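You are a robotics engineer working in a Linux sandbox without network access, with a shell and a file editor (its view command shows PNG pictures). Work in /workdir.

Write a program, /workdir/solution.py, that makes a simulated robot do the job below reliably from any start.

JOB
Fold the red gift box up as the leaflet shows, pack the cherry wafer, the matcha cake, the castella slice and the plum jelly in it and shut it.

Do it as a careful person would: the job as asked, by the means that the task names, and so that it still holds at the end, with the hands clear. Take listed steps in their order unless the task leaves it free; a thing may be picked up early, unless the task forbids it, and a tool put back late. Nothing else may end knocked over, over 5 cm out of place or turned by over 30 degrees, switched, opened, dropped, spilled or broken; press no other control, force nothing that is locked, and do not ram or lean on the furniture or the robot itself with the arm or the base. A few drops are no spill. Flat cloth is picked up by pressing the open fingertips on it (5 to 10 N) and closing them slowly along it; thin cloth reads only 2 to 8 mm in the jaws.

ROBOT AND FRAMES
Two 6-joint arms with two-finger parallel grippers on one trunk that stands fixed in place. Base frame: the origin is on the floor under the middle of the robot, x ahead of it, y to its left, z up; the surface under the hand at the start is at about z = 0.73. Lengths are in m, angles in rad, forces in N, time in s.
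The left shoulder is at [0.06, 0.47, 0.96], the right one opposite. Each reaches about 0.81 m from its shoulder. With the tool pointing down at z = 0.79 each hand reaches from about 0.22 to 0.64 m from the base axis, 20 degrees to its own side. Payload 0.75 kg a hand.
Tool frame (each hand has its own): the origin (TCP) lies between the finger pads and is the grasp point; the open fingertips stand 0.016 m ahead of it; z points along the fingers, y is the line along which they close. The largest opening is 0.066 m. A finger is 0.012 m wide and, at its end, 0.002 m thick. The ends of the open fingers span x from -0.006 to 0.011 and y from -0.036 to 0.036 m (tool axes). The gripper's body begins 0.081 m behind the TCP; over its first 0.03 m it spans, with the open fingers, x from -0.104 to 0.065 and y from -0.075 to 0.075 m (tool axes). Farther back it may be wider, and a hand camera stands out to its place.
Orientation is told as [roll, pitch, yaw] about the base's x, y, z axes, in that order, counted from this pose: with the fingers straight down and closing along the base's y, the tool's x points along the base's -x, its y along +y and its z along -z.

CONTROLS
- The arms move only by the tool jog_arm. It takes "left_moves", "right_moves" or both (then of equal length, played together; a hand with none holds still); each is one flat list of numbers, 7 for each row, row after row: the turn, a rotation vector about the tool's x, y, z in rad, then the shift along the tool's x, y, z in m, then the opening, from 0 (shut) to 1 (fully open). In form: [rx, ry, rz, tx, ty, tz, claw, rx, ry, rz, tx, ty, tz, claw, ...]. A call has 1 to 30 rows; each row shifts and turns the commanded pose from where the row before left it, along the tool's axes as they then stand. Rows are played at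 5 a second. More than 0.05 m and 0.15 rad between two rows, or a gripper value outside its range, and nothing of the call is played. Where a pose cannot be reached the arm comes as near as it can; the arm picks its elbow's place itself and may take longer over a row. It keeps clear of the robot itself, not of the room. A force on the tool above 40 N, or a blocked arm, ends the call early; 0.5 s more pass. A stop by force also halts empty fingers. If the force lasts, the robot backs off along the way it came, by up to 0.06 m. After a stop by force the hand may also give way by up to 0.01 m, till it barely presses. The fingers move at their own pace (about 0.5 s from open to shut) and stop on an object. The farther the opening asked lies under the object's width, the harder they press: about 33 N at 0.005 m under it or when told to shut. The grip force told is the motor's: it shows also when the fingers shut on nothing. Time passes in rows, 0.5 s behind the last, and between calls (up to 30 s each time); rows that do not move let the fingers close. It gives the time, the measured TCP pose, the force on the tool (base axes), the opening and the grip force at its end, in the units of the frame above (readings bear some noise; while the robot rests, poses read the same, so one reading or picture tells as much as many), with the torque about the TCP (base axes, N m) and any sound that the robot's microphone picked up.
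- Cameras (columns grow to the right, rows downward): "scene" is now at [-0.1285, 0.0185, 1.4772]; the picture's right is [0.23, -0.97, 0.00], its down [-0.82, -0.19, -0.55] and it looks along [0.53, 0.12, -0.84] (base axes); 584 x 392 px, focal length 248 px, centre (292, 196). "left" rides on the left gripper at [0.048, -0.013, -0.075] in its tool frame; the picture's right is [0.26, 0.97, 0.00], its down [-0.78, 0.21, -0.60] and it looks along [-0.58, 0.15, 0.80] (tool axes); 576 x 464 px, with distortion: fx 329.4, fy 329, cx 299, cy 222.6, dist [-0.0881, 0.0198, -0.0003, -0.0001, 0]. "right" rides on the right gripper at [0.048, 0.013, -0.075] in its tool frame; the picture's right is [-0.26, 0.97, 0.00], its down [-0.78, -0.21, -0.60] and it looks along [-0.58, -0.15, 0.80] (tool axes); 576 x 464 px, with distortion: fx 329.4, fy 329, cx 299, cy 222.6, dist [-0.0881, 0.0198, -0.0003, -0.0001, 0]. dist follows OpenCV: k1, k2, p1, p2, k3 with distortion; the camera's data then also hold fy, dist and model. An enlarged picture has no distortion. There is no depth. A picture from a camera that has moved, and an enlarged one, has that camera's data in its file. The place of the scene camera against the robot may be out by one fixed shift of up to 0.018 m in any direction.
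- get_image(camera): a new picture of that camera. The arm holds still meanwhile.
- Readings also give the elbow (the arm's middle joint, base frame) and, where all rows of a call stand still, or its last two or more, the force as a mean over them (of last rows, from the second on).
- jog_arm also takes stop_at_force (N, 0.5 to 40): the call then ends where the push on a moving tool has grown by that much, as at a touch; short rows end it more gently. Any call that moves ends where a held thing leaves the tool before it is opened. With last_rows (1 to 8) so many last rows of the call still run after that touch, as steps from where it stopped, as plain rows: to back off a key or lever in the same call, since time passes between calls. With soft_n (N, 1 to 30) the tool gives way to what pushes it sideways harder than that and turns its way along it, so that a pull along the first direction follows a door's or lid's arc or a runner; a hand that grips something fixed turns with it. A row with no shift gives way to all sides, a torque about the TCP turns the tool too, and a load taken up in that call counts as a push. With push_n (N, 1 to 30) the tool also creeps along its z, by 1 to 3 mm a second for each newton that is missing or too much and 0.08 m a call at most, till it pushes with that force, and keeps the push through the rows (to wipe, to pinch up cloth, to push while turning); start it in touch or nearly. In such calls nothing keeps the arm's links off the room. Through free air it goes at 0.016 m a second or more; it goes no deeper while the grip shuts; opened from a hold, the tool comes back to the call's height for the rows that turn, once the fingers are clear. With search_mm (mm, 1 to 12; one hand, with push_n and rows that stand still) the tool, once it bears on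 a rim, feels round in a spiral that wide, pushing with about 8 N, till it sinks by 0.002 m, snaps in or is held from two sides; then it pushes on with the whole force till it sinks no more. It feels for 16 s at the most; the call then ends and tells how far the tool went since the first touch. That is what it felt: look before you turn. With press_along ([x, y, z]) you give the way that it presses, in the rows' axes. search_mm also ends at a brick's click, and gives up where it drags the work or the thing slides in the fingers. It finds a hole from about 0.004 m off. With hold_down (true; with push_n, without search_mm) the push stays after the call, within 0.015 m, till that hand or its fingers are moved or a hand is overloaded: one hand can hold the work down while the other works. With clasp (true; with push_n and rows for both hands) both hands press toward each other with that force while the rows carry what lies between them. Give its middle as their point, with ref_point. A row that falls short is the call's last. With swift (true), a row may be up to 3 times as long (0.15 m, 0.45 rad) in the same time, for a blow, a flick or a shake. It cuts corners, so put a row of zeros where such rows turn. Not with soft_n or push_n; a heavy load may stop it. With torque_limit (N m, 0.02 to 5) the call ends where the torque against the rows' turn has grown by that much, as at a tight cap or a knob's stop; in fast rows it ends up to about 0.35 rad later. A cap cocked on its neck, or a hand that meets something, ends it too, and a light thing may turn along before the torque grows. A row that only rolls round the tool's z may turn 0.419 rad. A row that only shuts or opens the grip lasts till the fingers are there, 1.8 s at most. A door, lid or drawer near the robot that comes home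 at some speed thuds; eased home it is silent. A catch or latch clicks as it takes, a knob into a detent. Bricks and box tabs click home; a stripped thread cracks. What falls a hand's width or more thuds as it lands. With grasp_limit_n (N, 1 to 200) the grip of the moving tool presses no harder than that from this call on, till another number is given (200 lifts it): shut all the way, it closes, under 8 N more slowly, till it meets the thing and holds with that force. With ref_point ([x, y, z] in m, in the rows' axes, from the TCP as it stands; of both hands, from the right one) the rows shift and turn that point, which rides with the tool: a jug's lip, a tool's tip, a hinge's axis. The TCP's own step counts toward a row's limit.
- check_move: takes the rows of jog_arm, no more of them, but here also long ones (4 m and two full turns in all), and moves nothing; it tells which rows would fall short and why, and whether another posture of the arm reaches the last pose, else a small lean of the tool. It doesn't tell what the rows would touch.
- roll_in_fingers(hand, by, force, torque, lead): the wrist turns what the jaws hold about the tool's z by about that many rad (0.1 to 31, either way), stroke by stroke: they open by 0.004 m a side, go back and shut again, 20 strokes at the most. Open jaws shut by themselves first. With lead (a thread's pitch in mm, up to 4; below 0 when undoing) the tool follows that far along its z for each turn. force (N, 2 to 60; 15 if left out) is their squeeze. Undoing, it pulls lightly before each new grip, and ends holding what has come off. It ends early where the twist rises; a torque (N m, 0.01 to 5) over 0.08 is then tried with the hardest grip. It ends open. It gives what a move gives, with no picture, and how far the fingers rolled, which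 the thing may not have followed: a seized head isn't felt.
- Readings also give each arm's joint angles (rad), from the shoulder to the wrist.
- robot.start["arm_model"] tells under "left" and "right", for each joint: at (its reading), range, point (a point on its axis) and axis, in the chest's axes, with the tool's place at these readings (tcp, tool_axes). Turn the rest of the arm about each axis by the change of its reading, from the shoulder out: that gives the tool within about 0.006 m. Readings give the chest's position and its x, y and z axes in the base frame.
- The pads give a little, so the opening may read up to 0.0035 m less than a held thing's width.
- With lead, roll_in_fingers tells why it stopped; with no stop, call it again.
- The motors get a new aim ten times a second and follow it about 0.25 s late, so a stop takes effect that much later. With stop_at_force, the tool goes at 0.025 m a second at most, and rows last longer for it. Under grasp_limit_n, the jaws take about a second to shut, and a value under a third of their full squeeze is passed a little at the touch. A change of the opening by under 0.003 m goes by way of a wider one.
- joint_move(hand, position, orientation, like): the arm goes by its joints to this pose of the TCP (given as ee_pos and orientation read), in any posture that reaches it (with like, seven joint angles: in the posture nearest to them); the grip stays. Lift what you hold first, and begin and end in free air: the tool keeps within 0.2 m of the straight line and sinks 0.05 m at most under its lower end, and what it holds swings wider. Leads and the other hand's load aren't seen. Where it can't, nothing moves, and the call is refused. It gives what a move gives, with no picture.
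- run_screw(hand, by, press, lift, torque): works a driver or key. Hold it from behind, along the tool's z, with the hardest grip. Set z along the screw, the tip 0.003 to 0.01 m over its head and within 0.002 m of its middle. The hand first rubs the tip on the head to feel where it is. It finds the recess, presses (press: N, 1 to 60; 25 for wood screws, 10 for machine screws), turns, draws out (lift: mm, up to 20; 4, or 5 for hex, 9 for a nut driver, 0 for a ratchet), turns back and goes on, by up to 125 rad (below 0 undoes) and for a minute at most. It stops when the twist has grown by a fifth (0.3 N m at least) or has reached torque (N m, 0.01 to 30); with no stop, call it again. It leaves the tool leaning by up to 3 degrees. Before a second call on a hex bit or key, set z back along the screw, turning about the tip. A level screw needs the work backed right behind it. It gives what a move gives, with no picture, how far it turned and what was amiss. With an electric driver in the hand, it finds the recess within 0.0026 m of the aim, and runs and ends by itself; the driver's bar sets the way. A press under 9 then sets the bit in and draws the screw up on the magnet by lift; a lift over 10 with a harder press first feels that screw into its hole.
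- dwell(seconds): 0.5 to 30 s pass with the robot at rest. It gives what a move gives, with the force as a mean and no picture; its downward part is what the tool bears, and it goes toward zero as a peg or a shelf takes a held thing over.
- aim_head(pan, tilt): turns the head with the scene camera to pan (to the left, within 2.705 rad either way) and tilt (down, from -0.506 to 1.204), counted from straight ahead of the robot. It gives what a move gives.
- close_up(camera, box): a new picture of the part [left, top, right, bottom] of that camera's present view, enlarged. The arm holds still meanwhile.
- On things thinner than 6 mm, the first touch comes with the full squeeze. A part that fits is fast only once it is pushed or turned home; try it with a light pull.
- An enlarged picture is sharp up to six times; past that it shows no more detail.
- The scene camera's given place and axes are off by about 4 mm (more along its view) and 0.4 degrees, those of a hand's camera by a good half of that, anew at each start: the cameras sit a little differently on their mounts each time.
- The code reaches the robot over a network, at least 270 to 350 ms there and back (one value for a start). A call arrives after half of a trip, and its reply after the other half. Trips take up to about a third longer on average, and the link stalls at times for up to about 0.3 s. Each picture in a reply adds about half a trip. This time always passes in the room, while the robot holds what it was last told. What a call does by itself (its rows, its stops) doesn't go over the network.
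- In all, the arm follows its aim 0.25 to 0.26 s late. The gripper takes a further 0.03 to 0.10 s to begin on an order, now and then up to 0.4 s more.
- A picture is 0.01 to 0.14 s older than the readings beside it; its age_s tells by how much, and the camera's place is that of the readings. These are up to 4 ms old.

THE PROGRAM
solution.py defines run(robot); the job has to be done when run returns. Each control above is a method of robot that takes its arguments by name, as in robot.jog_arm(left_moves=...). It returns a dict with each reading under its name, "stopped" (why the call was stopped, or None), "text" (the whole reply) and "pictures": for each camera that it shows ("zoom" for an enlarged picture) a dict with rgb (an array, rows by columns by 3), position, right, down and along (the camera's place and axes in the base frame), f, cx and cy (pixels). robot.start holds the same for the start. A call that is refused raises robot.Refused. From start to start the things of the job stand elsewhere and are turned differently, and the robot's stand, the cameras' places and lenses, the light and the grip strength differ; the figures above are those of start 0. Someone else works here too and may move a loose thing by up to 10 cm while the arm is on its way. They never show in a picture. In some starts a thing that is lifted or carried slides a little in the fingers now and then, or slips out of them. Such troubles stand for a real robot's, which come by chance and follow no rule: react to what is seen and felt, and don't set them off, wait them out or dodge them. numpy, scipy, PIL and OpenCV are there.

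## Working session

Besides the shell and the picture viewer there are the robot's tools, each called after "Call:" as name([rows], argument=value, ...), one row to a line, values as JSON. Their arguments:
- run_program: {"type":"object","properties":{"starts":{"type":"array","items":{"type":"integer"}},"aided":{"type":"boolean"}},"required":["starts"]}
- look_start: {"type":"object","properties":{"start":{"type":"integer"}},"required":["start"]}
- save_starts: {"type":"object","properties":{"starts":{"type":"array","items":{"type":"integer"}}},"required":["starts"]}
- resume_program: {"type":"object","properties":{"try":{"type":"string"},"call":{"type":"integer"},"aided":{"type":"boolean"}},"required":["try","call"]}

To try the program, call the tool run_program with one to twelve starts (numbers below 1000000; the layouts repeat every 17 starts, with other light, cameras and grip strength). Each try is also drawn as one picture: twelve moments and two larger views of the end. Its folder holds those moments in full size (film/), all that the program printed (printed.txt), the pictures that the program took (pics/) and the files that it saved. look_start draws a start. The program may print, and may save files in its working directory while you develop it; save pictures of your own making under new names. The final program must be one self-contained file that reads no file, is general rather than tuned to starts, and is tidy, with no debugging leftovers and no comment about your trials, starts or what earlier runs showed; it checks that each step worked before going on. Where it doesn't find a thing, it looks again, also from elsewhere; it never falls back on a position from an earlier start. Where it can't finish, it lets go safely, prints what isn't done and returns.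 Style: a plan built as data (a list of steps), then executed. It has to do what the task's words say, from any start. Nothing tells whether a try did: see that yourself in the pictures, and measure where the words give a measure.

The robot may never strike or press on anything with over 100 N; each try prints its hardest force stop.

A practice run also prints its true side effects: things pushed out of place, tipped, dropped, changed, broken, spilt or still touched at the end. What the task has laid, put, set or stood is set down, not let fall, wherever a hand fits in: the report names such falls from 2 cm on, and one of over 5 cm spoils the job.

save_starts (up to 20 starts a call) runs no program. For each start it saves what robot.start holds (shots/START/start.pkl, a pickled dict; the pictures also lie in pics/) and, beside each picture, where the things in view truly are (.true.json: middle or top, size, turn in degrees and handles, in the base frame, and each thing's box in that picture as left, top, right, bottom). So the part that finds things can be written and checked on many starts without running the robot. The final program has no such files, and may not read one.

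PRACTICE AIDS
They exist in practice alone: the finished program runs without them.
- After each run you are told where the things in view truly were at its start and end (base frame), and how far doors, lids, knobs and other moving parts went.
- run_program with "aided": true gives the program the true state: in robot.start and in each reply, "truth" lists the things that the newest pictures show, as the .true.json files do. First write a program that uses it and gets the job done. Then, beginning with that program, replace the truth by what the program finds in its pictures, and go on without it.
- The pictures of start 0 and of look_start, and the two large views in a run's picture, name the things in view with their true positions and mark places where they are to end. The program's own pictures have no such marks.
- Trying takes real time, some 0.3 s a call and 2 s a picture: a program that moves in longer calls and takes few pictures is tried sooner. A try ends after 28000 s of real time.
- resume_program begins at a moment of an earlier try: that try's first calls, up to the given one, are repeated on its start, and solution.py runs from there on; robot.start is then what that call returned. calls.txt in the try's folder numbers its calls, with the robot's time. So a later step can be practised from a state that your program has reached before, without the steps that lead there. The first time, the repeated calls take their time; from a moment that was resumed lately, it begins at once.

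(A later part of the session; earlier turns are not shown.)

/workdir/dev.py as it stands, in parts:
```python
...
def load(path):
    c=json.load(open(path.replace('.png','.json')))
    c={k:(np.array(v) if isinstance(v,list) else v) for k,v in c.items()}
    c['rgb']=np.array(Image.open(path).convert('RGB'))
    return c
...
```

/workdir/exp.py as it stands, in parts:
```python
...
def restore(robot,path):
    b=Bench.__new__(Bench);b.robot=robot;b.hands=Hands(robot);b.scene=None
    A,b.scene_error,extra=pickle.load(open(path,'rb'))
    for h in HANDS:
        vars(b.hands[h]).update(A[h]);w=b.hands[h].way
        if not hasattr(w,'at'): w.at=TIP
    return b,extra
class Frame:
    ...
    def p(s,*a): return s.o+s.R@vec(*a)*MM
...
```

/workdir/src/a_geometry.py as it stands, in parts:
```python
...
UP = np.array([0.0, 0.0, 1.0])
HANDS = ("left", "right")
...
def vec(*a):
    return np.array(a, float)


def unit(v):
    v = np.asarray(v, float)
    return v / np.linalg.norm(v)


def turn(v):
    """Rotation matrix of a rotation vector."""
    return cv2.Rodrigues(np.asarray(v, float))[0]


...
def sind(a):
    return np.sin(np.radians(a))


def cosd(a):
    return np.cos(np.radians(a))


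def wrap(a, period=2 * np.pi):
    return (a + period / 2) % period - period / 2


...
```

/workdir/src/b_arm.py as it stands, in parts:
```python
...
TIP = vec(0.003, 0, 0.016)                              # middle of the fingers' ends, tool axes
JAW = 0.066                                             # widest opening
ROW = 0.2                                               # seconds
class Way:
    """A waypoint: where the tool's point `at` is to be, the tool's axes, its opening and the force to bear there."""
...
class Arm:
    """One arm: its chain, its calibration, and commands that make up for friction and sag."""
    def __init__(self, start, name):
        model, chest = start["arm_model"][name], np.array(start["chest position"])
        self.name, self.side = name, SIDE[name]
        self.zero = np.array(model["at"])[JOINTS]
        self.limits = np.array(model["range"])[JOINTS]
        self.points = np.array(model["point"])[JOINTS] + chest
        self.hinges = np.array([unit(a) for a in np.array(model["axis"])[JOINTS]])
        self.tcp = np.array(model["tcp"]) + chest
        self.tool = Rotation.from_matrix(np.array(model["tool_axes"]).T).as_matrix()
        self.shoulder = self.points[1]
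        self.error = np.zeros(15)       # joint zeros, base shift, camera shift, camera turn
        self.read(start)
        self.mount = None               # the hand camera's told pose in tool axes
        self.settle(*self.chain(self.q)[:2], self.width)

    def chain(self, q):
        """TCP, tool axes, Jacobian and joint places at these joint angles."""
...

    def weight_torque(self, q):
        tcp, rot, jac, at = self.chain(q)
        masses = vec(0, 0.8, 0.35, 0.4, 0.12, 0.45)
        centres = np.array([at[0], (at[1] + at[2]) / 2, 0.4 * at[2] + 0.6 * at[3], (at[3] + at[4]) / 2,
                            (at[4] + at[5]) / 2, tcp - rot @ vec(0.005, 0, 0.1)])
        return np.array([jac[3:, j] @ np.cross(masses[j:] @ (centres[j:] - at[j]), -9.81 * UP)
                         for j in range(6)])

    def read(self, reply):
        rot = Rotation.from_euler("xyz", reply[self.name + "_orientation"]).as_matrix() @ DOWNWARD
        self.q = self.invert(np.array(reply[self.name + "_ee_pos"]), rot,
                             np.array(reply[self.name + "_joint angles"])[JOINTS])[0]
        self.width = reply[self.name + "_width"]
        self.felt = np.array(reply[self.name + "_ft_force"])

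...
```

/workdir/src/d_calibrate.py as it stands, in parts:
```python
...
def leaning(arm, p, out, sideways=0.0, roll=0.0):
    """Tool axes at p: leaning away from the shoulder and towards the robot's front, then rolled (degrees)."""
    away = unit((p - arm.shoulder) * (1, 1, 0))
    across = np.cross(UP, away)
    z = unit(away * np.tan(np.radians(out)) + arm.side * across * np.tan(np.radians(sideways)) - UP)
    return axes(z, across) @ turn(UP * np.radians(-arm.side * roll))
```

Call:
resume_program(try="009_start6", call=35, aided=true)

```text
start 6: the program ran to its end; ended at 403 s after 38 calls; force stops 0; side effects: gb box left side is still touched; picture: runs/024_start6/film.png
truly, at the start (base frame, m): red gift box middle [0.454, -0.016, 0.731], turned 5.0 degrees; cherry wafer middle [0.376, 0.439, 0.743], turned -66.0 degrees; red gift box inside top [0.454, -0.014, 0.733], turned 5.0 degrees; matcha cake middle [0.369, -0.412, 0.743], turned 13.0 degrees; castella slice middle [0.469, 0.476, 0.743], turned -71.0 degrees; plum jelly middle [0.341, -0.316, 0.743], turned 22.0 degrees; red gift box left front ear middle [0.349, -0.134, 0.731], turned to -0.0 degrees (shut 90.0, open 0.0); red gift box left side middle [0.339, -0.027, 0.731], turned to 0.0 degrees (shut 90.0, open 0.0); red gift box left lid wing middle [0.329, 0.183, 0.731], turned to 0.0 degrees (shut 90.0, open 0.0); red gift box front wall middle [0.464, -0.121, 0.731], turned to -0.0 degrees (shut 90.0, open 0.0); red gift box lid middle [0.434, 0.19, 0.731], turned to 0.0 degrees (shut 90.0, open 0.0); red gift box wall top middle [0.466, -0.148, 0.731], turned to -0.0 degrees (shut 90.0, open 0.0); red gift box inner wall middle [0.469, -0.175, 0.731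], turned to 0.0 degrees (shut 90.0, open 0.0); red gift box lid flap middle [0.425, 0.285, 0.731], turned to 0.0 degrees (shut 90.0, open 0.0); red gift box left back ear middle [0.329, 0.078, 0.731], turned to 0.0 degrees (shut 90.0, open 0.0); red gift box back wall middle [0.444, 0.09, 0.731], turned to -0.0 degrees (shut 90.0, open 0.0)
truly, at the end (base frame, m): red gift box middle [0.415, -0.041, 0.732], turned 5.0 degrees; cherry wafer middle [0.376, 0.439, 0.743], turned -66.0 degrees; red gift box inside top [0.415, -0.04, 0.733], turned 5.0 degrees; matcha cake middle [0.369, -0.412, 0.743], turned 13.0 degrees; castella slice middle [0.469, 0.476, 0.743], turned -71.0 degrees; plum jelly middle [0.341, -0.316, 0.743], turned 22.0 degrees; red gift box left side middle [0.319, -0.051, 0.756], turned to 79.3 degrees (shut 90.0, open 0.0); red gift box left back ear middle [0.309, 0.054, 0.756], turned to 0.1 degrees (shut 90.0, open 0.0); red gift box left front ear middle [0.33, -0.158, 0.755], turned to 0.0 degrees (shut 90.0, open 0.0); red gift box back wall middle [0.405, 0.064, 0.732], turned to -0.4 degrees (shut 90.0, open 0.0); red gift box front wall middle [0.425, -0.147, 0.732], turned to 0.3 degrees (shut 90.0, open 0.0); red gift box wall top middle [0.428, -0.174, 0.732], turned to -0.0 degrees (shut 90.0, open 0.0); red gift box left lid wing middle [0.29, 0.157, 0.732], turned to 0.0 degrees (shut 90.0, open 0.0); red gift box inner wall middle [0.43, -0.201, 0.732], turned to -0.0 degrees (shut 90.0, open 0.0); red gift box lid middle [0.395, 0.164, 0.732], turned to -0.0 degrees (shut 90.0, open 0.0); red gift box right side middle [0.53, -0.03, 0.732], turned to 0.7 degrees (shut 90.0, open 0.0)
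truly, parts that move: red gift box left front ear turns from 90 (shut) to 0 (open) degrees: -0 at the start, -0 to -0 on the way, 0 at the end; red gift box left side turns from 90 (shut) to 0 (open) degrees: 0 at the start, 0 to 129.4 on the way, 79.3 at the end; red gift box left lid wing turns from 90 (shut) to 0 (open) degrees: 0 at the start, 0 to 0 on the way, 0 at the end; red gift box front wall turns from 90 (shut) to 0 (open) degrees: -0 at the start, -0 to 0.4 on the way, 0.3 at the end; red gift box lid turns from 90 (shut) to 0 (open) degrees: 0 at the start, -0.1 to 0.1 on the way, -0 at the end; red gift box wall top turns from 90 (shut) to 0 (open) degrees: -0 at the start, -0 to -0 on the way, -0 at the end; red gift box inner wall turns from 90 (shut) to 0 (open) degrees: 0 at the start, 0 to 0 on the way, -0 at the end; red gift box lid flap turns from 90 (shut) to 0 (open) degrees: 0 at the start, 0 to 0 on the way, 0 at the end
lift 82.7 lag [ 2.8 -2.3 -0.7] w 66.0 [0.74] box [0.457, -0.018, 0.735] 6 tilt 2; Rside 2.3; back wall 0.8
lean 86.2 lag [ 5.3 -3.3 -0.3] w 66.0 [0.745] box [0.457, -0.018, 0.737] 6 tilt 4; Lside 1; Rback ear 0.6; Rside 3.6; back wall 1.1; Rlid wing 0.6
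under 88.5 lag [-0.5  0.1 -2.2] w 25.9 [0.746] box [0.458, -0.018, 0.737] 6 tilt 4; Lside 2; Rback ear 0.6; Rside 3.6; back wall 0.7; Rlid wing 1.5
pinch 90.0 lag [-5.6  1.3 -2.9] w 8.2 [0.743] box [0.457, -0.017, 0.732] 6 tilt 0; Lside 28.7; Rback ear 0.7; Rlid wing 1.4
 90.0  box [0.457, -0.017, 0.732] 6 tilt 0; Lside 28.9; Rback ear 0.7; Rlid wing 1.4 
90 99.2 lag [4.8 1.9 3.5] w 7.5 [0.754] box [0.43, -0.047, 0.731] 5 tilt 0; Lside 70.7; Rside 1.2
save 99.2
130 101.9 lag [10.4  0.7  8.5] w 6.3 [0.754] box [0.43, -0.047, 0.731] 5 tilt 0; Lside 114; Rside 1.2
 101.9  box [0.43, -0.047, 0.731] 5 tilt 0; Lside 114.2; Rside 1.2 
free after 0 106.8 lag [-0.  -0.1  1.2] w 39.9 [0.752] box [0.418, -0.048, 0.732] 5 tilt 0; Lside 60.2; Rside 1.1
130 111.7 lag [2.8 1.6 2.6] w 1.9 [0.75] box [0.416, -0.044, 0.732] 6 tilt 0; Lside 128.8; Rside 1
free after 10 126.9 lag [ 1.1  1.  -0.5] w 39.8 [0.755] box [0.416, -0.044, 0.732] 5 tilt 0; Lside 76.5; Rside 1
130 132.1 lag [ 0.6  0.  -0.4] w 1.9 [0.75] box [0.416, -0.043, 0.732] 6 tilt 0; Lside 128.9; Rside 1
free after 20 157.3 lag [ 0.6 -1.2 -0.5] w 40.0 [0.755] box [0.415, -0.045, 0.732] 6 tilt 0; Lside 76.6; Rside 1
130 162.1 lag [ 1.  -0.3 -0.4] w 1.8 [0.75] box [0.416, -0.042, 0.732] 6 tilt 0; Lside 129; Rside 1
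free after 30 197.4 lag [ 0.1 -1.2  0. ] w 40.0 [0.755] box [0.415, -0.045, 0.732] 6 tilt 0; Lside 76.7; Rside 0.9
130 202.4 lag [ 0.9  0.1 -0.4] w 1.9 [0.75] box [0.416, -0.041, 0.731] 5 tilt 0; Lside 128.9; Rside 0.9
free after 60 268.3 lag [-0.4 -0.8 -0.8] w 39.6 [0.755] box [0.415, -0.043, 0.732] 5 tilt 0; Lside 76.9; Rside 0.9
130 273.2 lag [ 0.5 -0.9 -0.4] w 2.1 [0.75] box [0.416, -0.041, 0.731] 6 tilt 0; Lside 128.9; Rside 0.9
free after 120 400.9 lag [ 0.7 -1.2 -0.1] w 39.9 [0.755] box [0.416, -0.043, 0.732] 5 tilt 0; Lside 76.9; Rside 0.7
```

```bash
cd /workdir; python3 dev.py 2 1.5 runs/024_start6/pics/*zoom.png; cat runs/024_start6/calls.txt | cut -c1-150 | sed -n 36,52p; python3 -c "import matplotlib; print(matplotlib.__version__)"; python3 -c "import mujoco"
```

```text
36 70.3 s get_image
37 77.0 s jog_arm
38 82.7 s jog_arm
39 86.2 s jog_arm
40 88.5 s jog_arm
41 90.0 s jog_arm
42 90.3 s close_up
43 92.7 s jog_arm
44 96.3 s jog_arm
45 99.2 s jog_arm
46 101.9 s jog_arm
47 102.2 s close_up
48 106.8 s jog_arm
49 108.8 s jog_arm
50 111.7 s jog_arm
51 122.6 s dwell
52 126.9 s jog_armTraceback (most recent call last):
  File "<string>", line 1, in <module>
    import matplotlib; print(matplotlib.__version__)
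    ^^^^^^^^^^^^^^^^^
ModuleNotFoundError: No module named 'matplotlib'
```

View /workdir/pics/s.png

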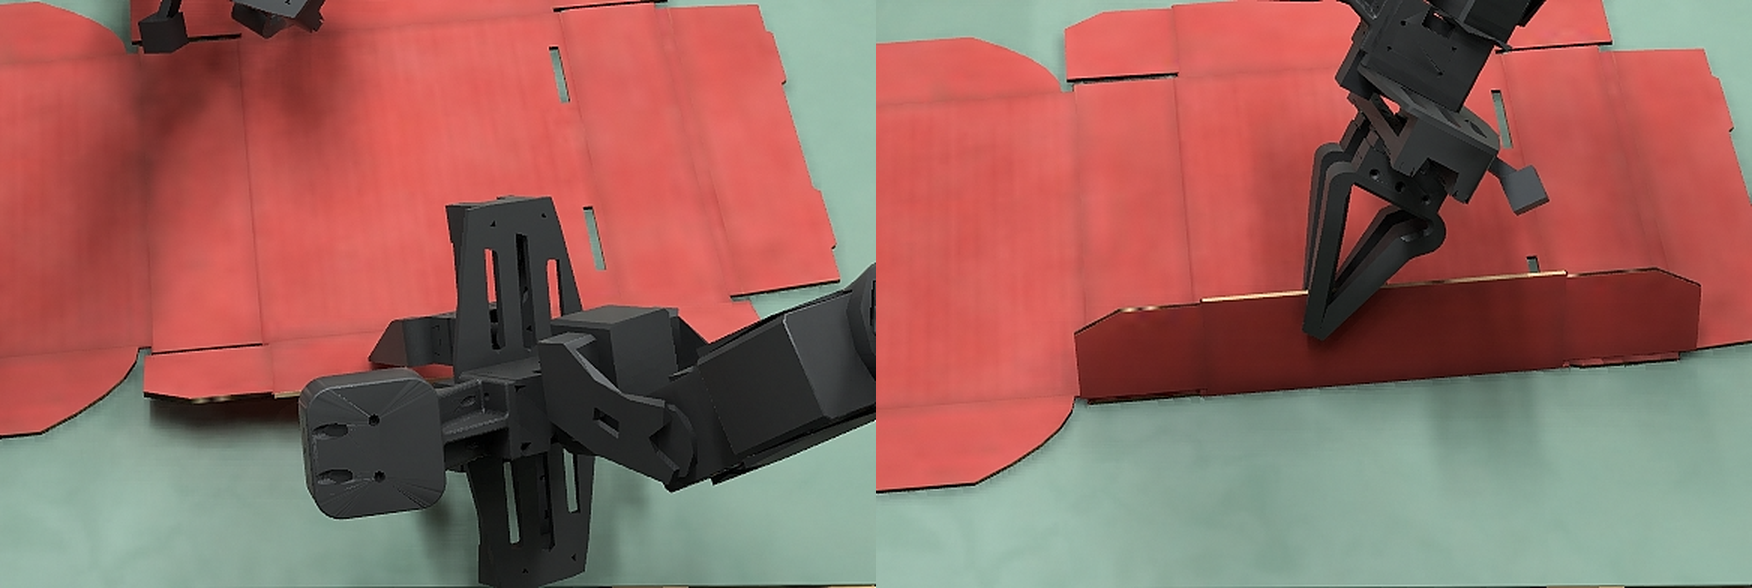

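```bash
cd /workdir; python3 -c "
import pickle,numpy as np
np.set_printoptions(precision=4,suppress=True)
s=pickle.load(open('shots/6/start.pkl','rb'))
for h in ('left','right'):
  m=s['arm_model'][h]
  for k,v in m.items(): print(h,k,np.array(v).tolist())
print([k for k in s])
for i in range(17):
  s=pickle.load(open('shots/%d/start.pkl'%i,'rb'));print(s['chest position'],end='')
"; cat /tmp/top.py
```

```text
left at [0.71244, 0.15184, 0.0, 1.54462, 0.00087, 1.46765, 0.70791]
left range [[-3.05433, 3.05433], [-1.81514, 1.22173], [0.0, 0.0], [0.03491, 3.10669], [-3.05433, 3.05433], [-1.8326, 2.19911], [-3.05433, 3.05433]]
left point [[0.06, 0.47, -0.0481], [0.06, 0.47, 0.0], [0.06, 0.47, 0.0], [0.1389, 0.4019, 0.2875], [0.289, 0.2722, 0.2625], [0.3641, 0.2073, 0.25], [0.3623, 0.2088, 0.1453]]
left axis [[0.0, 0.0, -1.0], [0.6537, 0.7568, 0.0], [0.0, 0.0, 0.0], [0.6537, 0.7568, 0.0], [-0.7508, 0.6485, 0.1253], [0.6536, 0.7569, -0.0009], [0.0176, -0.014, 0.9997]]
left slides [False, False, False, False, False, False, False]
left tcp [0.3607, 0.2101, 0.0503]
left tool_axes [[-0.9999, 0.0035, 0.0169], [0.0037, 0.9999, 0.014], [-0.0168, 0.014, -0.9998]]
right at [0.90914, 0.31015, 0.0, 1.39103, 0.00105, 1.46363, 0.90321]
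right range [[-3.05433, 3.05433], [-1.81514, 1.22173], [0.0, 0.0], [0.03491, 3.10669], [-3.05433, 3.05433], [-1.8326, 2.19911], [-3.05433, 3.05433]]
right point [[0.06, -0.47, -0.048], [0.06, -0.47, 0.0], [0.06, -0.47, 0.0], [0.1511, -0.353, 0.2675], [0.2729, -0.1965, 0.2415], [0.3339, -0.1183, 0.2285], [0.3323, -0.1202, 0.1238]]
right axis [[0.0, 0.0, 1.0], [-0.789, 0.6144, 0.0], [0.0, 0.0, 0.0], [-0.789, 0.6144, 0.0], [0.6092, 0.7823, -0.13], [-0.7889, 0.6145, 0.0011], [-0.0151, -0.0176, -0.9997]]
right slides [False, False, False, False, False, False, False]
right tcp [0.3309, -0.1218, 0.0288]
right tool_axes [[-0.9999, -0.0049, 0.0144], [-0.0052, 0.9998, -0.0175], [-0.0143, -0.0176, -0.9997]]
['stopped', 'text', 't', 'left_ee_pos', 'left_orientation', 'left_ft_force', 'left_wrist_torque', 'left_width', 'left_gripper_force', 'left_joint angles', 'left_elbow', 'right_ee_pos', 'right_orientation', 'right_ft_force', 'right_wrist_torque', 'right_width', 'right_gripper_force', 'right_joint angles', 'right_elbow', 'chest position', 'chest axes', 'head pan, tilt', 'pictures', 'arm_model']
[-0.0001, -0.0001, 0.96][-0.0, -0.0, 0.96][0.0001, -0.0001, 0.96][-0.0001, -0.0001, 0.9599][-0.0002, 0.0002, 0.96][0.0001, -0.0001, 0.9601][-0.0, -0.0001, 0.9601][-0.0001, -0.0001, 0.96][-0.0001, -0.0001, 0.96][0.0001, 0.0001, 0.9599][-0.0, -0.0001, 0.9599][0.0001, -0.0001, 0.9599][-0.0001, 0.0001, 0.9599][0.0001, -0.0, 0.9599][0.0001, 0.0001, 0.96][0.0001, 0.0003, 0.9601][-0.0, -0.0, 0.96]import sys;sys.path.insert(0,'/workdir')
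from dev import *
ims=[]
for s in map(int,sys.argv[1:]):
    c=load(f'/workdir/shots/{s}/pics/000_scene.png')
    x=np.arange(0.85,0.05,-0.003);y=np.arange(0.7,-0.7,-0.003)
    Y,X=np.meshgrid(y,x);p=(proj(c,np.stack([X,Y,0*X+0.73],-1))-0.5).astype(np.float32)
    im=cv2.remap(c['rgb'],p[...,0],p[...,1],cv2.INTER_CUBIC)
    for xx in(0.2,0.3,0.4):
        r=int((0.85-xx)/0.003);im[r,::4]=255
    cv2.putText(im,str(s),(5,20),0,0.7,(255,255,0),2)
    ims.append(im)
sheet(ims,'/workdir/pics/s.png',3)
```

```bash
cd /workdir; python3 - <<'EOF'
import re
s=open('src/b_arm.py').read()
s=s.replace('''        self.shoulder = self.points[1]
''','''        self.shoulder = self.points[1]
        self.straight = self.chain(np.zeros(6))
''')
s=s.replace('''    def weight_torque(self, q):''','''    def posture(self, way):
        """Joint angles for a waypoint with the wrist bent downward, and the wrist's distance from the shoulder."""
        _, tool, jac, at = self.straight
        upper, fore, hinges = at[2] - at[1], at[4] - at[2], jac[3:].T
        wrist = way.p - way.rot @ (way.at + WRIST) - self.shoulder
        a, b, far = (np.linalg.norm(v) for v in (upper, fore, wrist))
        span = min(far, a + b - 1e-4)
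        rise = np.arcsin(wrist[2] / far)
        pitch = np.arcsin(upper[2] / a) - rise - np.arccos((a * a + span * span - b * b) / (2 * a * span))
        droop = np.arcsin(fore[2] / b) - rise + np.arccos((b * b + span * span - a * a) / (2 * b * span))
        swing = wrap(np.arctan2(wrist[1], wrist[0]) - np.arctan2(fore[1], fore[0])) * hinges[0, 2]
        basis = np.stack([hinges[3], hinges[4], np.cross(hinges[3], hinges[4])], 1)
        m = (turn(hinges[0] * swing) @ turn(hinges[1] * droop) @ basis).T @ way.rot @ tool.T @ basis
        return vec(swing, pitch, droop - pitch, np.arctan2(m[1, 0], -m[2, 0]), np.arccos(np.clip(m[0, 0], -1, 1)),
                   np.arctan2(m[0, 1], m[0, 2]) * np.sign(hinges[3] @ hinges[5])), far

    def rehearse(self, path):
        """How a path suits the arm: its strain (over 0 is too much) and the joint angles along it."""
        qs, far = map(np.array, zip(*map(self.posture, path)))
        best = None
        for flip in (0, 1):
            q = qs * (1, 1, 1, 1, 1 - 2 * flip, 1) + flip * np.pi * vec(0, 0, 0, 1, 0, 1)
            q = np.unwrap(q, axis=0)
            q -= 2 * np.pi * np.round((q.max(0) + q.min(0)) / (4 * np.pi))
            beyond = max((self.limits[:, 0] - q).max(), (q - self.limits[:, 1]).max())
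            strain = max((beyond + 0.15) / 10, far.max() - REACH, (0.2 - qs[:, 4].min()) / 10)
            if best is None or strain < min(best[0], 0) - 0.01 or strain < best[0] > 0:
                best = (strain, q)
        return best

    def weight_torque(self, q):''')
s=s.replace('''JAW = 0.066 ''','''WRIST = vec(0, 0, 0.2)                                  # from the wrist to the TCP, tool axes
REACH = 0.58                                            # of the wrist from the shoulder, with the elbow still bent
JAW = 0.066 ''')
open('src/b_arm.py','w').write(s)
EOF
cat > /tmp/t.py <<'EOF'
import sys;sys.path.insert(0,'/workdir')
from exp import *
import time
s=pickle.load(open('/workdir/shots/6/start.pkl','rb'))
for h in HANDS:
    A=Arm(s,h);rng=np.random.default_rng(0)
    for k in range(4):
        q=A.q+rng.normal(size=6)*0.4;q[4]=abs(q[4]);tcp,rot=A.chain(q)[:2]
        t=time.time();p=A.posture(Way(tcp+rot@TIP,rot))[0];print(np.round(p-q,4),time.time()-t)
EOF
python3 /tmp/t.py; python3 /tmp/top.py 0 2 4 7 8 9 11 13 15
```

```text
[-2.5948 -0.0003 -0.0012 -0.0874  0.0006 -2.5671] 0.0007891654968261719
[-2.5946 -0.0004 -0.0007  1.0162  0.0522 -2.8755] 0.0004420280456542969
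[-2.5946 -0.0005 -0.0005  1.2579  1.0925 -1.9762] 0.0006477832794189453
[-2.5952 -0.0004 -0.001  -1.0239  0.1352 -2.1888] 0.0004069805145263672
[ 1.8691 -0.0004 -0.0004 -0.0444 -0.0532  1.8834] 0.0005657672882080078
[-4.414  -0.0006  0.0004  0.4891  0.6292  1.72  ] 0.0004520416259765625
[ 1.8692 -0.0009  0.0008 -0.6695  1.1176  1.2906] 0.0003933906555175781
[ 1.8688 -0.0005 -0.0001 -0.7092 -0.6184 -4.0653] 0.0003790855407714844
```

View /workdir/pics/s.png

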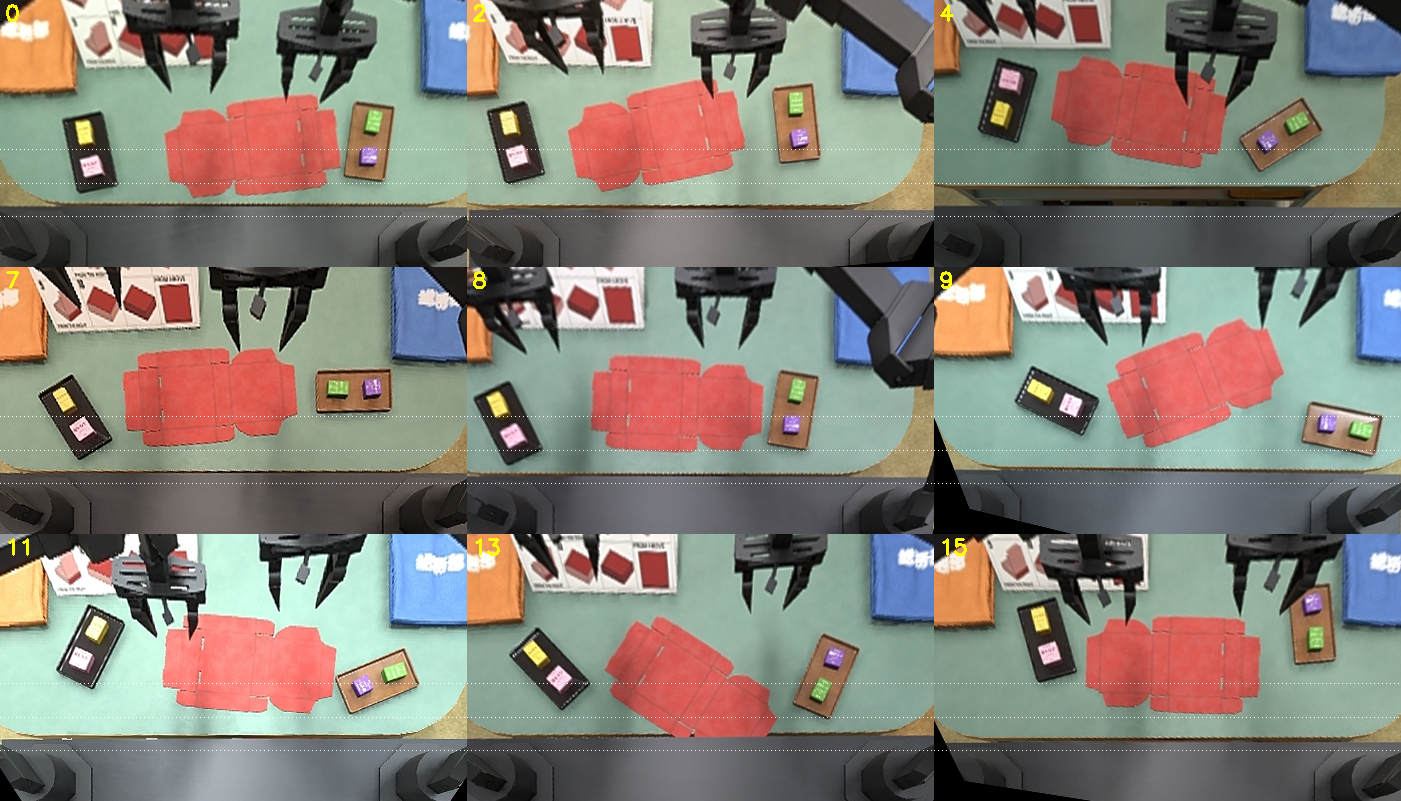

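```bash
cd /workdir; python3 - <<'EOF'
s=open('src/b_arm.py').read()
a=s.index("        upper, fore, hinges = at[2]");b=s.index("        basis = np.stack([hinges[3]")
s=s[:a]+'''        upper, fore, hinges = at[2] - at[1], at[4] - at[2], jac[3:].T
        ahead = np.cross(hinges[1], UP)
        wrist = way.p - way.rot @ (way.at + WRIST) - self.shoulder
        a, b, far = (np.linalg.norm(v) for v in (upper, fore, wrist))
        span = min(far, a + b - 1e-4)
        rise = np.arcsin(wrist[2] / far)
        pitch = np.arctan2(upper[2], upper @ ahead) - rise - np.arccos((a * a + span * span - b * b) / (2 * a * span))
        droop = np.arctan2(fore[2], fore @ ahead) - rise + np.arccos((b * b + span * span - a * a) / (2 * b * span))
        swing = np.arctan2(np.cross(ahead, wrist) @ hinges[0], ahead @ wrist)
'''+s[b:]
open('src/b_arm.py','w').write(s)
EOF
python3 /tmp/t.py
```

```text
[ 0.0001 -0.0003 -0.0005  0.      0.0008  0.0002] 0.000335693359375
[ 0.0003 -0.0004  0.0001  0.0001  0.0005  0.0001] 0.0002899169921875
[ 0.0003 -0.0005  0.0002 -0.0002  0.0004  0.0002] 0.00032019615173339844
[-0.0002 -0.0004 -0.0003 -0.0001  0.0006  0.0002] 0.0002570152282714844
[ 0.0002 -0.0004 -0.0002  0.      0.0007  0.0002] 0.0002818107604980469
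[ 0.0004 -0.0006  0.0005  0.      0.0003  0.0002] 0.00030517578125
[ 0.0004 -0.0009  0.0009 -0.0003  0.      0.0003] 0.0004172325134277344
[-0.     -0.0005  0.0001 -0.0001  0.0004  0.0002] 0.00028014183044433594
```

```bash
cd /workdir; cat > src/f_box.py <<'EOF'
from e_robot import *  # DEV
# ----------------------------------------------------------------- the box

def both(half):
    """A symmetric outline from its half with positive u."""
    return half + [(-u, v) for u, v in half[::-1]]


# Each panel of the flat blank: its parent, a point of its crease, the way out from there, and its outline (mm).
PANELS = {
    "floor": (None, (0, 0), (0, 0), both([(91.6, -81.7), (91.6, 81.6)])),
    "front wall": ("floor", (0, -81.7), (0, -1), both([(92.5, -81.7), (93.4, -130)])),
    "wall top": ("front wall", (0, -130), (0, -1), both([(89.3, -130), (88.9, -136.5)])),
    "inner wall": ("wall top", (0, -136.5), (0, -1), both([(88.9, -136.5), (86.3, -183.2)])),
    "back wall": ("floor", (0, 81.6), (0, 1), both([(91.7, 81.6), (91.7, 129.4)])),
    "lid": ("back wall", (0, 129.4), (0, 1), both([(87.9, 129.4), (87.9, 282.6)])),
    "flap": ("lid", (0, 282.6), (0, 1), both([(82.4, 282.6), (70.8, 323.3)])),
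}
for _side, _s in (("near", -1), ("far", 1)):
    for _name, _parent, _point, _out, _outline in (
            ("side", "floor", (91.6, 0), (1, 0), [(91.6, -79), (139.9, -79), (139.9, 79), (91.6, 79)]),
            ("front ear", _side + " side", (91.6, -78.2), (0, -1),
             [(95.2, -78.2), (95.2, -138.6), (128.1, -138.6), (138, -118.5), (138, -78.2)]),
            ("back ear", _side + " side", (91.6, 78.2), (0, 1),
             [(95.1, 78.2), (95.1, 134.1), (127.9, 134.1), (138, 113.9), (138, 78.2)]),
            ("wing", "lid", (87, 220), (1, 0),
             [(87, 276.7), (127.3, 261.1), (127.3, 180.3), (118.7, 163.3), (108.6, 148.7), (99.6, 140.4),
              (87, 136.7)])):
        PANELS[_side + " " + _name] = (_parent, (_s * _point[0], _point[1]), (_s * _out[0], _out[1]),
                                       [(_s * u, v) for u, v in _outline])


class Box:
    """The box as it lies: the floor's place and the angle of each crease (degrees).

    The lid lies to the robot's left (side 1) or right (side -1). Places are told as if it lay to the left, and u runs
    away from the robot, so that both cases read the same."""

    def __init__(self, side, place, angles=None):
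        self.side, self.place = side, np.array(place, float)
        self.angles = dict.fromkeys(PANELS, 0.0) if angles is None else dict(angles)
        self.front_hand, self.lid_hand = HANDS[::-side]
        self.basis = turn(UP * place[2]) * vec(1, side, 1)[:, None]
        self.origin = vec(place[0], side * place[1], TABLE)

    def at(self, place):
        return Box(self.side, place, self.angles)

    def bent(self, changes):
        return Box(self.side, self.place, {**self.angles, **changes})

    def point(self, u, v, z=0.0):
        return self.origin + self.basis @ vec(u, v, z) * MM

    def frame(self, name):
        """Rotation and shift that take a panel's flat points (m, from the card's middle plane) to the base frame."""
        parent, point, out, _ = PANELS[name]
        if parent is None:
            return self.basis, self.origin + UP * CARD / 2
        rot, shift = self.frame(parent)
        pivot, step = vec(*point, 0) * MM, turn(vec(out[1], -out[0], 0) * np.radians(self.angles[name]))
        return rot @ step, shift + rot @ (pivot - step @ pivot)

    def outline(self, name, face=0.0):
        rot, shift = self.frame(name)
        flat = np.array(PANELS[name][3]) * MM
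        return np.c_[flat, np.full(len(flat), face * CARD / 2)] @ rot.T + shift
EOF
cat > src/g_ways.py <<'EOF'
from f_box import *  # DEV
# ------------------------------------------------- the ways of the fingers

WIDTH = {"side": 48.3, "wing": 40.3, "flap": 40.7, "wall": 46.7}     # mm, from a panel's crease to its free edge
DEPTH = 18                                                          # mm of a panel that the jaws take
SCOOP = 48                                                          # degrees at which the jaws take a lying panel


class Crease:
    """A crease that lies on the table, as one hand works on it.

    Places are in mm: inward from the crease, along it from the spot worked at, and up from the table."""

    def __init__(self, box, name, hand, spot=0.0, along=1, lean=30):
        _, point, out, _ = PANELS[name]
        run = np.abs(vec(out[1], out[0], 0))
        self.name, self.hand, self.lean = name, hand, lean
        self.origin = box.point(*(vec(*point, 0) + spot * run))
        self.basis = box.basis @ np.stack([-vec(*out, 0), along * run, UP], 1)
        self.width = WIDTH[name.split()[-1]]
        self.stem = 54.8 if name == "front wall" else 0.0        # the panels between the crease and the last one

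    def axes(self, x, z):
        x, z = self.basis @ x, self.basis @ z
        return np.stack([x, np.cross(z, x), z], 1)

    def upright(self, angle):
        """Tool axes in the plane of the panel when it stands at this angle."""
        out, along = vec(-cosd(angle), 0, sind(angle)), vec(0, 1, 0)
        return self.axes(-along * cosd(self.lean) - out * sind(self.lean),
                         along * sind(self.lean) - out * cosd(self.lean))

    def askew(self, yaw, dip, lean):
        """Tool axes with the fingertips' line yawed from the crease and dipped, and the fingers leaning inward."""
        x = vec(sind(yaw) * cosd(dip), -cosd(yaw) * cosd(dip), -sind(dip))
        return self.axes(x, unit((sind(lean), (cosd(lean) * x[2] - sind(lean) * x[0]) / x[1], -cosd(lean))))

    def way(self, inward, up, rot, gap=0.0, finger=0, along=0.0, push=0.0, down=0.0, speed=0.06, x=TIP[0]):
        """A waypoint for the end of the outer finger (-1), the inner one (1) or their middle (0); gap in mm."""
        sense = finger * np.sign(rot[:, 1] @ self.basis[:, 0])
        return Way(self.origin + self.basis @ vec(inward, along, up) * MM, rot, gap * MM,
                   self.basis @ vec(push, 0, -down), speed, vec(x, sense * gap * MM / 2, TIP[2]))

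    def pry(self):
        """The outer finger's corner presses on the edge of a panel that lies flat, lifts it and turns in under it."""
        edge, first = -self.stem - self.width, self.askew(-14, -2, 10)

        def way(out, up, rot, push=0.0, speed=0.03):
            return self.way(edge - out, up, rot, 66, -1, push=push, speed=speed, x=-1.2 * MM)

        return [way(7, 40, first, speed=0.2), way(7, 8, first, speed=0.1), way(7, 0.5, first), way(0, 0.5, first),
                way(0, 0, first, 2.5), way(0, 12, first, 2.5, 0.02), way(0, 14, self.askew(-14, 30, 20), 2.5),
                way(0, 14, self.askew(15, 30, 25), 2.5), way(0, 14, self.upright(SCOOP), 2.5)]

    def slip_under(self):
        """The open jaws come down before the edge of a panel that is held off the table, and pass round it."""
        edge, rot = -self.stem - self.width, self.upright(SCOOP)
        return [self.way(edge - 22, 70, rot, 66, -1, speed=0.2), self.way(edge - 22, 6, rot, 66, -1, speed=0.1),
                self.way(edge + 10, 6, rot, 66, -1)]

    def scoop(self):
        """With the outer finger under its edge, the jaws shut on a panel and so bend it up."""
        edge, rot = -self.stem - self.width, self.upright(SCOOP)
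        return [self.way(edge + 10, 6, rot, 66, -1, speed=0.03), self.way(edge + 10, 6, rot, 16, -1),
                self.holding(25, 0).but(rot=rot, speed=0.02), self.holding(SCOOP, 20).but(speed=0.03)]

    def holding(self, angle, stem=None, gap=0.0):
        """The jaws on the last panel, which stands at this angle; the panels before it at the angle `stem`."""
        stem, r = angle if stem is None else stem, self.width - DEPTH
        return self.way(-self.stem * cosd(stem) - r * cosd(angle), 1.5 + self.stem * sind(stem) + r * sind(angle),
                        self.upright(angle), gap, speed=0.08)

    def bend(self, start, end):
        return [self.holding(a) for a in np.linspace(start, end, int(abs(end - start) / 12) + 2)]

    def flatten(self, angle):
        """The inner finger stands on the card while the outer one presses a standing panel down to this angle."""
        foot = vec(42, 3)

        def way(a, r, down):
            reach = vec(-r * cosd(a) - 1.5 * sind(a), 1.5 + r * sind(a) - 1.5 * cosd(a)) - foot
            return self.way(*foot, self.upright(90 + np.degrees(np.arctan2(reach[1], -reach[0]))),
                            np.linalg.norm(reach), 1, down=down, speed=0.03)

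        first = way(52, 27, 0)
        return [first.but(6 * MM * UP), first, way(52, 27, 7)] + [way(a, 23, 7) for a in np.linspace(80, angle, 7)]

    def tuck(self):
        """The inner finger sweeps an ear round the side's end, and the jaws squeeze it against the side."""
        rot = self.upright(90)
        sweep = [self.way(-14, 70, rot, 0, 1, -38, speed=0.2), self.way(-14, 26, rot, 0, 1, -38, speed=0.1)]
        sweep += [self.way(36 * sind(a), 26, rot, gap, 1, -36 * cosd(a))
                  for a, gap in ((0, 0), (25, 10), (50, 40), (70, 54), (90, 54), (110, 54), (130, 48))]
        return sweep + [self.way(24, 26, rot, 34, 1, 32), self.way(-2, 26, rot, 19, -1, 33)]

    def roll(self):
        """The inner finger rolls the inner wall over and down while the outer one backs the front wall."""
        def way(angle, r, lean, gap):
            return self.way(1 + r * sind(angle), 53 + r * cosd(angle), self.upright(90 - lean), gap, 1, speed=0.04)

        rot = self.upright(45)
        return [self.way(-85, 100, rot, speed=0.2), self.way(-75, 62, rot, speed=0.1), self.way(-45, 70, rot),
                self.way(-20, 82, rot), way(10, 35, 45, 0), way(35, 35, 40, 20), way(60, 36, 30, 44),
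                way(80, 36, 22, 48), way(100, 36, 16, 45), way(120, 35, 10, 38), way(140, 34, 3, 30),
                way(155, 33, 0, 22), self.way(3.2, 22, self.upright(90), speed=0.03)]


def pressing(arm, p, gap=0.03):
    """Fingertips on p, leaning no more than the reach asks."""
    for out in range(8, 48, 2):
        way = Way(p, leaning(arm, p, out), gap, speed=0.03)
        if arm.posture(way)[1] < REACH - 0.025:
            break
    return way


# The gripper as balls: middles in tool axes and radii (mm).
BALLS = np.array([(-2, 0, -10, 14), (-5, 0, -35, 24), (-5, 0, -65, 30), (0, -55, -96, 23), (0, 0, -96, 30),
                  (0, 55, -96, 23), (55, 0, -72, 24), (-76, 0, -115, 33), (0, 0, -140, 40), (0, 0, -200, 35)]) * MM
SLAB = (0.175, 0.845)       # the robot's own top plate ends at this x and lies under this z


def balls(way):
    """Middles of the balls that make up the gripper at a waypoint."""
    return way.p + (BALLS[:, :3] - way.at) @ way.rot.T


def strain(arm, path):
    """How near a path comes to what the arm cannot do (m); over 0 is too much."""
    middles = np.array([balls(way) for way in path])
    slab = BALLS[:, 3] - np.maximum(middles[..., 0] - SLAB[0], middles[..., 2] - SLAB[1])
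    return max(arm.rehearse(path)[0], slab.max())
EOF
cat > /tmp/scan.py <<'EOF'
import sys;sys.path.insert(0,'/workdir')
from exp import *
from g_ways import *
s=pickle.load(open('/workdir/shots/6/start.pkl','rb'))
F,L=Arm(s,'right'),Arm(s,'left')
def table(title,fn,ys,xs,yaws):
    print(title,'cols yaw',yaws)
    for y in ys:
        print('  y %.2f'%y,' | '.join('x%.2f '%x+' '.join('%4d'%(1e3*fn(Box(1,(x,y,np.radians(a))))) for a in yaws) for x in xs))
def near(b,X,Y,spot,hv):
    c=Crease(b,'near side',X.name,spot,1 if X is F else -1)
    return max(strain(X,c.pry()+c.scoop()+c.bend(48,90)),strain(Y,[pressing(Y,b.point(116,hv,3))]))
if __name__=='__main__':
    ys=(-0.125,-0.08,-0.02);yaws=(-25,-15,0,15)
    table('near L',lambda b:near(b,L,F,55,20),ys,(0.40,0.43,0.46),yaws)
    table('near F',lambda b:near(b,F,L,20,60),ys,(0.40,0.43,0.46),yaws)
    xs=(0.35,0.38,0.41)
    table('near130 L',lambda b:strain(L,Crease(b,'near side','left',55,-1).bend(58,131)),ys,xs,yaws)
    table('near130 F',lambda b:strain(F,Crease(b,'near side','right',20,1).bend(58,131)),ys,xs,yaws)
    def far(b,X,sp):
        c=Crease(b,'far side',X.name,sp,1 if X is F else -1);return strain(X,c.slip_under()+c.scoop()+c.bend(48,131))
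    table('far F',lambda b:far(b,F,-55),ys,xs,yaws)
    table('far L',lambda b:far(b,L,55),ys,xs,yaws)
    for side in('near','far'):
        table(side+' front ear',lambda b:strain(F,Crease(b,side+' side','right',-78.2,1,20).tuck()),ys,xs,yaws)
        table(side+' back ear',lambda b:strain(L,Crease(b,side+' side','left',78.2,-1,25).tuck()),ys,xs,yaws)
    for al in(1,-1):
        def front(b):
            c=Crease(b,'front wall','right',0,al);return strain(F,c.pry()+c.scoop()+c.bend(48,95))
        table('front %d'%al,front,ys,xs,yaws)
        table('roll %d'%al,lambda b:strain(F,Crease(b,'front wall','right',0,al,15).roll()),ys,xs,yaws)
EOF
python3 /tmp/scan.py
```

```text
near L cols yaw (-25, -15, 0, 15)
  y -0.12 x0.40   44   44   30   48 | x0.43   43   44   12   46 | x0.46   42   43   24   57
  y -0.08 x0.40   46   46   30   48 | x0.43   45   46   11   26 | x0.46   43   45   16   16
  y -0.02 x0.40   49   50   30   48 | x0.43   47   48   33   26 | x0.46   45   47   39    6
near F cols yaw (-25, -15, 0, 15)
  y -0.12 x0.40   40   37   30   56 | x0.43   44   40   35   54 | x0.46   64   45   50   52
  y -0.08 x0.40   33   37   30   52 | x0.43   21   10   33   51 | x0.46   40   23   65   49
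  y -0.02 x0.40   33   37   30   48 | x0.43   13    7   13   47 | x0.46   30    3   13   46
near130 L cols yaw (-25, -15, 0, 15)
  y -0.12 x0.35   44   23   54   56 | x0.38   64   38   24   45 | x0.41   85   56   22   15
  y -0.08 x0.35   19   19   54   56 | x0.38   38   14   24   45 | x0.41   54   35    7   15
  y -0.02 x0.35   -1   19   54   56 | x0.38    8    1   24   45 | x0.41   22    5   13   15
near130 F cols yaw (-25, -15, 0, 15)
  y -0.12 x0.35   49   56   54   38 | x0.38   19   26   24    8 | x0.41    5   17    1  -10
  y -0.08 x0.35   49   56   54   38 | x0.38   19   26   24    8 | x0.41   -2    8   10   -3
  y -0.02 x0.35   49   56   54   38 | x0.38   19   26   24    8 | x0.41   -8   -3   12    8
far F cols yaw (-25, -15, 0, 15)
  y -0.12 x0.35    6    4   15   63 | x0.38   11    3   38   90 | x0.41   13   11   63  118
  y -0.08 x0.35   10   11   30   82 | x0.38   16    9   50  109 | x0.41   16   18   78  136
  y -0.02 x0.35    7   13   47  112 | x0.38    8   13   74  137 | x0.41    6   38  101  163
far L cols yaw (-25, -15, 0, 15)
  y -0.12 x0.35  241  198  126   48 | x0.38  263  221  150   72 | x0.41  285  244  174   97
  y -0.08 x0.35  211  169   99   31 | x0.38  234  193  124   48 | x0.41  257  217  149   73
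  y -0.02 x0.35  173  134   67    8 | x0.38  197  158   92   26 | x0.41  221  184  119   46
near front ear cols yaw (-25, -15, 0, 15)
  y -0.12 x0.35   27    6    5  -27 | x0.38   10    5  -15  -33 | x0.41    5   -3  -20  -39
  y -0.08 x0.35   27    5    5  -27 | x0.38    5    5  -14  -33 | x0.41    0   -4  -20  -38
  y -0.02 x0.35   27    5    5  -28 | x0.38    5    5  -17  -34 | x0.41   -2  -10  -22  -40
near back ear cols yaw (-25, -15, 0, 15)
  y -0.12 x0.35  -23  -25    8    9 | x0.38  -17  -21  -21    9 | x0.41  -11  -15  -17  -14
  y -0.08 x0.35  -33  -33    8    9 | x0.38  -29  -32  -19    9 | x0.41  -23  -27  -25  -13
  y -0.02 x0.35  -44  -30    8    9 | x0.38  -40  -35  -14    9 | x0.41  -35  -39  -20   -4
far front ear cols yaw (-25, -15, 0, 15)
  y -0.12 x0.35  -13  -26  -44  -34 | x0.38  -19  -32  -38  -26 | x0.41  -25  -38  -31  -17
  y -0.08 x0.35  -13  -26  -38  -28 | x0.38  -19  -32  -32  -20 | x0.41  -25  -35  -25  -11
  y -0.02 x0.35  -17  -29  -28  -16 | x0.38  -23  -32  -21   -7 | x0.41  -29  -25  -13    4
far back ear cols yaw (-25, -15, 0, 15)
  y -0.12 x0.35   81   54   13   -8 | x0.38  101   73   33    0 | x0.41  121   94   53   15
  y -0.08 x0.35   47   20   -7  -20 | x0.38   68   41    2  -14 | x0.41   92   62   21   -6
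  y -0.02 x0.35    8   -8  -22  -23 | x0.38   32    2  -15  -27 | x0.41   57   22   -6  -21
front 1 cols yaw (-25, -15, 0, 15)
  y -0.12 x0.35   73   69   21    9 | x0.38   67   64   20    6 | x0.41   63   60   19    3
  y -0.08 x0.35   63   64   33   16 | x0.38   60   60   31   12 | x0.41   58   57   30    6
  y -0.02 x0.35   52   56   55   10 | x0.38   52   54   53    8 | x0.41   50   52   51    4
roll 1 cols yaw (-25, -15, 0, 15)
  y -0.12 x0.35    4   10    3  -10 | x0.38    9   12   -1  -16 | x0.41   14   10   -7  -22
  y -0.08 x0.35    2   15    1  -13 | x0.38    5   19   -2  -19 | x0.41    8   13   -7  -25
  y -0.02 x0.35    2    8    4  -16 | x0.38    0    8    0  -22 | x0.41    4    9   -6  -28
front -1 cols yaw (-25, -15, 0, 15)
  y -0.12 x0.35   24    9    0   11 | x0.38   20    8    1   12 | x0.41   18    8    3   14
  y -0.08 x0.35   32   16    3    7 | x0.38   27   14    4   11 | x0.41   23   13    6   25
  y -0.02 x0.35   36   22    9   19 | x0.38   32   20   10   43 | x0.41   28   18   29   50
roll -1 cols yaw (-25, -15, 0, 15)
  y -0.12 x0.35   -7   -2    4   12 | x0.38   -5    0    6   13 | x0.41   -3    1    8   14
  y -0.08 x0.35   -7   -3    3   10 | x0.38   -5   -1    5   12 | x0.41   -3    0    6   13
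  y -0.02 x0.35   -6   -3    3    9 | x0.38   -5   -1    4   10 | x0.41   -3    0    5   11
```

```bash
cd /workdir; cat > solution.py <<'EOF'
import sys;sys.path.insert(0,'/workdir')
from exp import *
from g_ways import *
def run(robot):
    b,place=restore(robot,'/workdir/runs/009_start6/state.pkl');H=b.hands
    A=H['right']
    for y in (-0.05,-0.2):
      for ang,lean,z in ((48,30,6),(48,0,6),(48,15,25),(65,15,25),(90,0,30),(90,30,30),(90,-20,30)):
        c=Crease(Box(1,(0.46,y,0)),'near side','right',0,1,lean)
        w=c.way(-30,z,c.upright(ang),66,-1)
        q=A.rehearse([w])[1][0]
        H.swing('right',w.but(0.12*UP),q)
        tcp,rot=A.command;d=rot.T@vec(-0.006,0,0)
        rows=[0,0,0,*(rot.T@vec(0,0,-0.12)),1]+[0,0,0,*d,1]*29
        r=robot.check_move(right_moves=[float(a) for a in rows])
        print(y,ang,lean,z,'x0 %.3f'%w.p[0],r['text'][:330].replace('\n',' '))
        print('   model',[k for k in range(1,31) if (BALLS[:,3]-np.maximum(balls(w.but(vec(-0.006*(k-1),0,0)))[:,0]-SLAB[0],balls(w)[:,2]-SLAB[1])).max()>0][:1])
EOF
```

```text
(no output)
```

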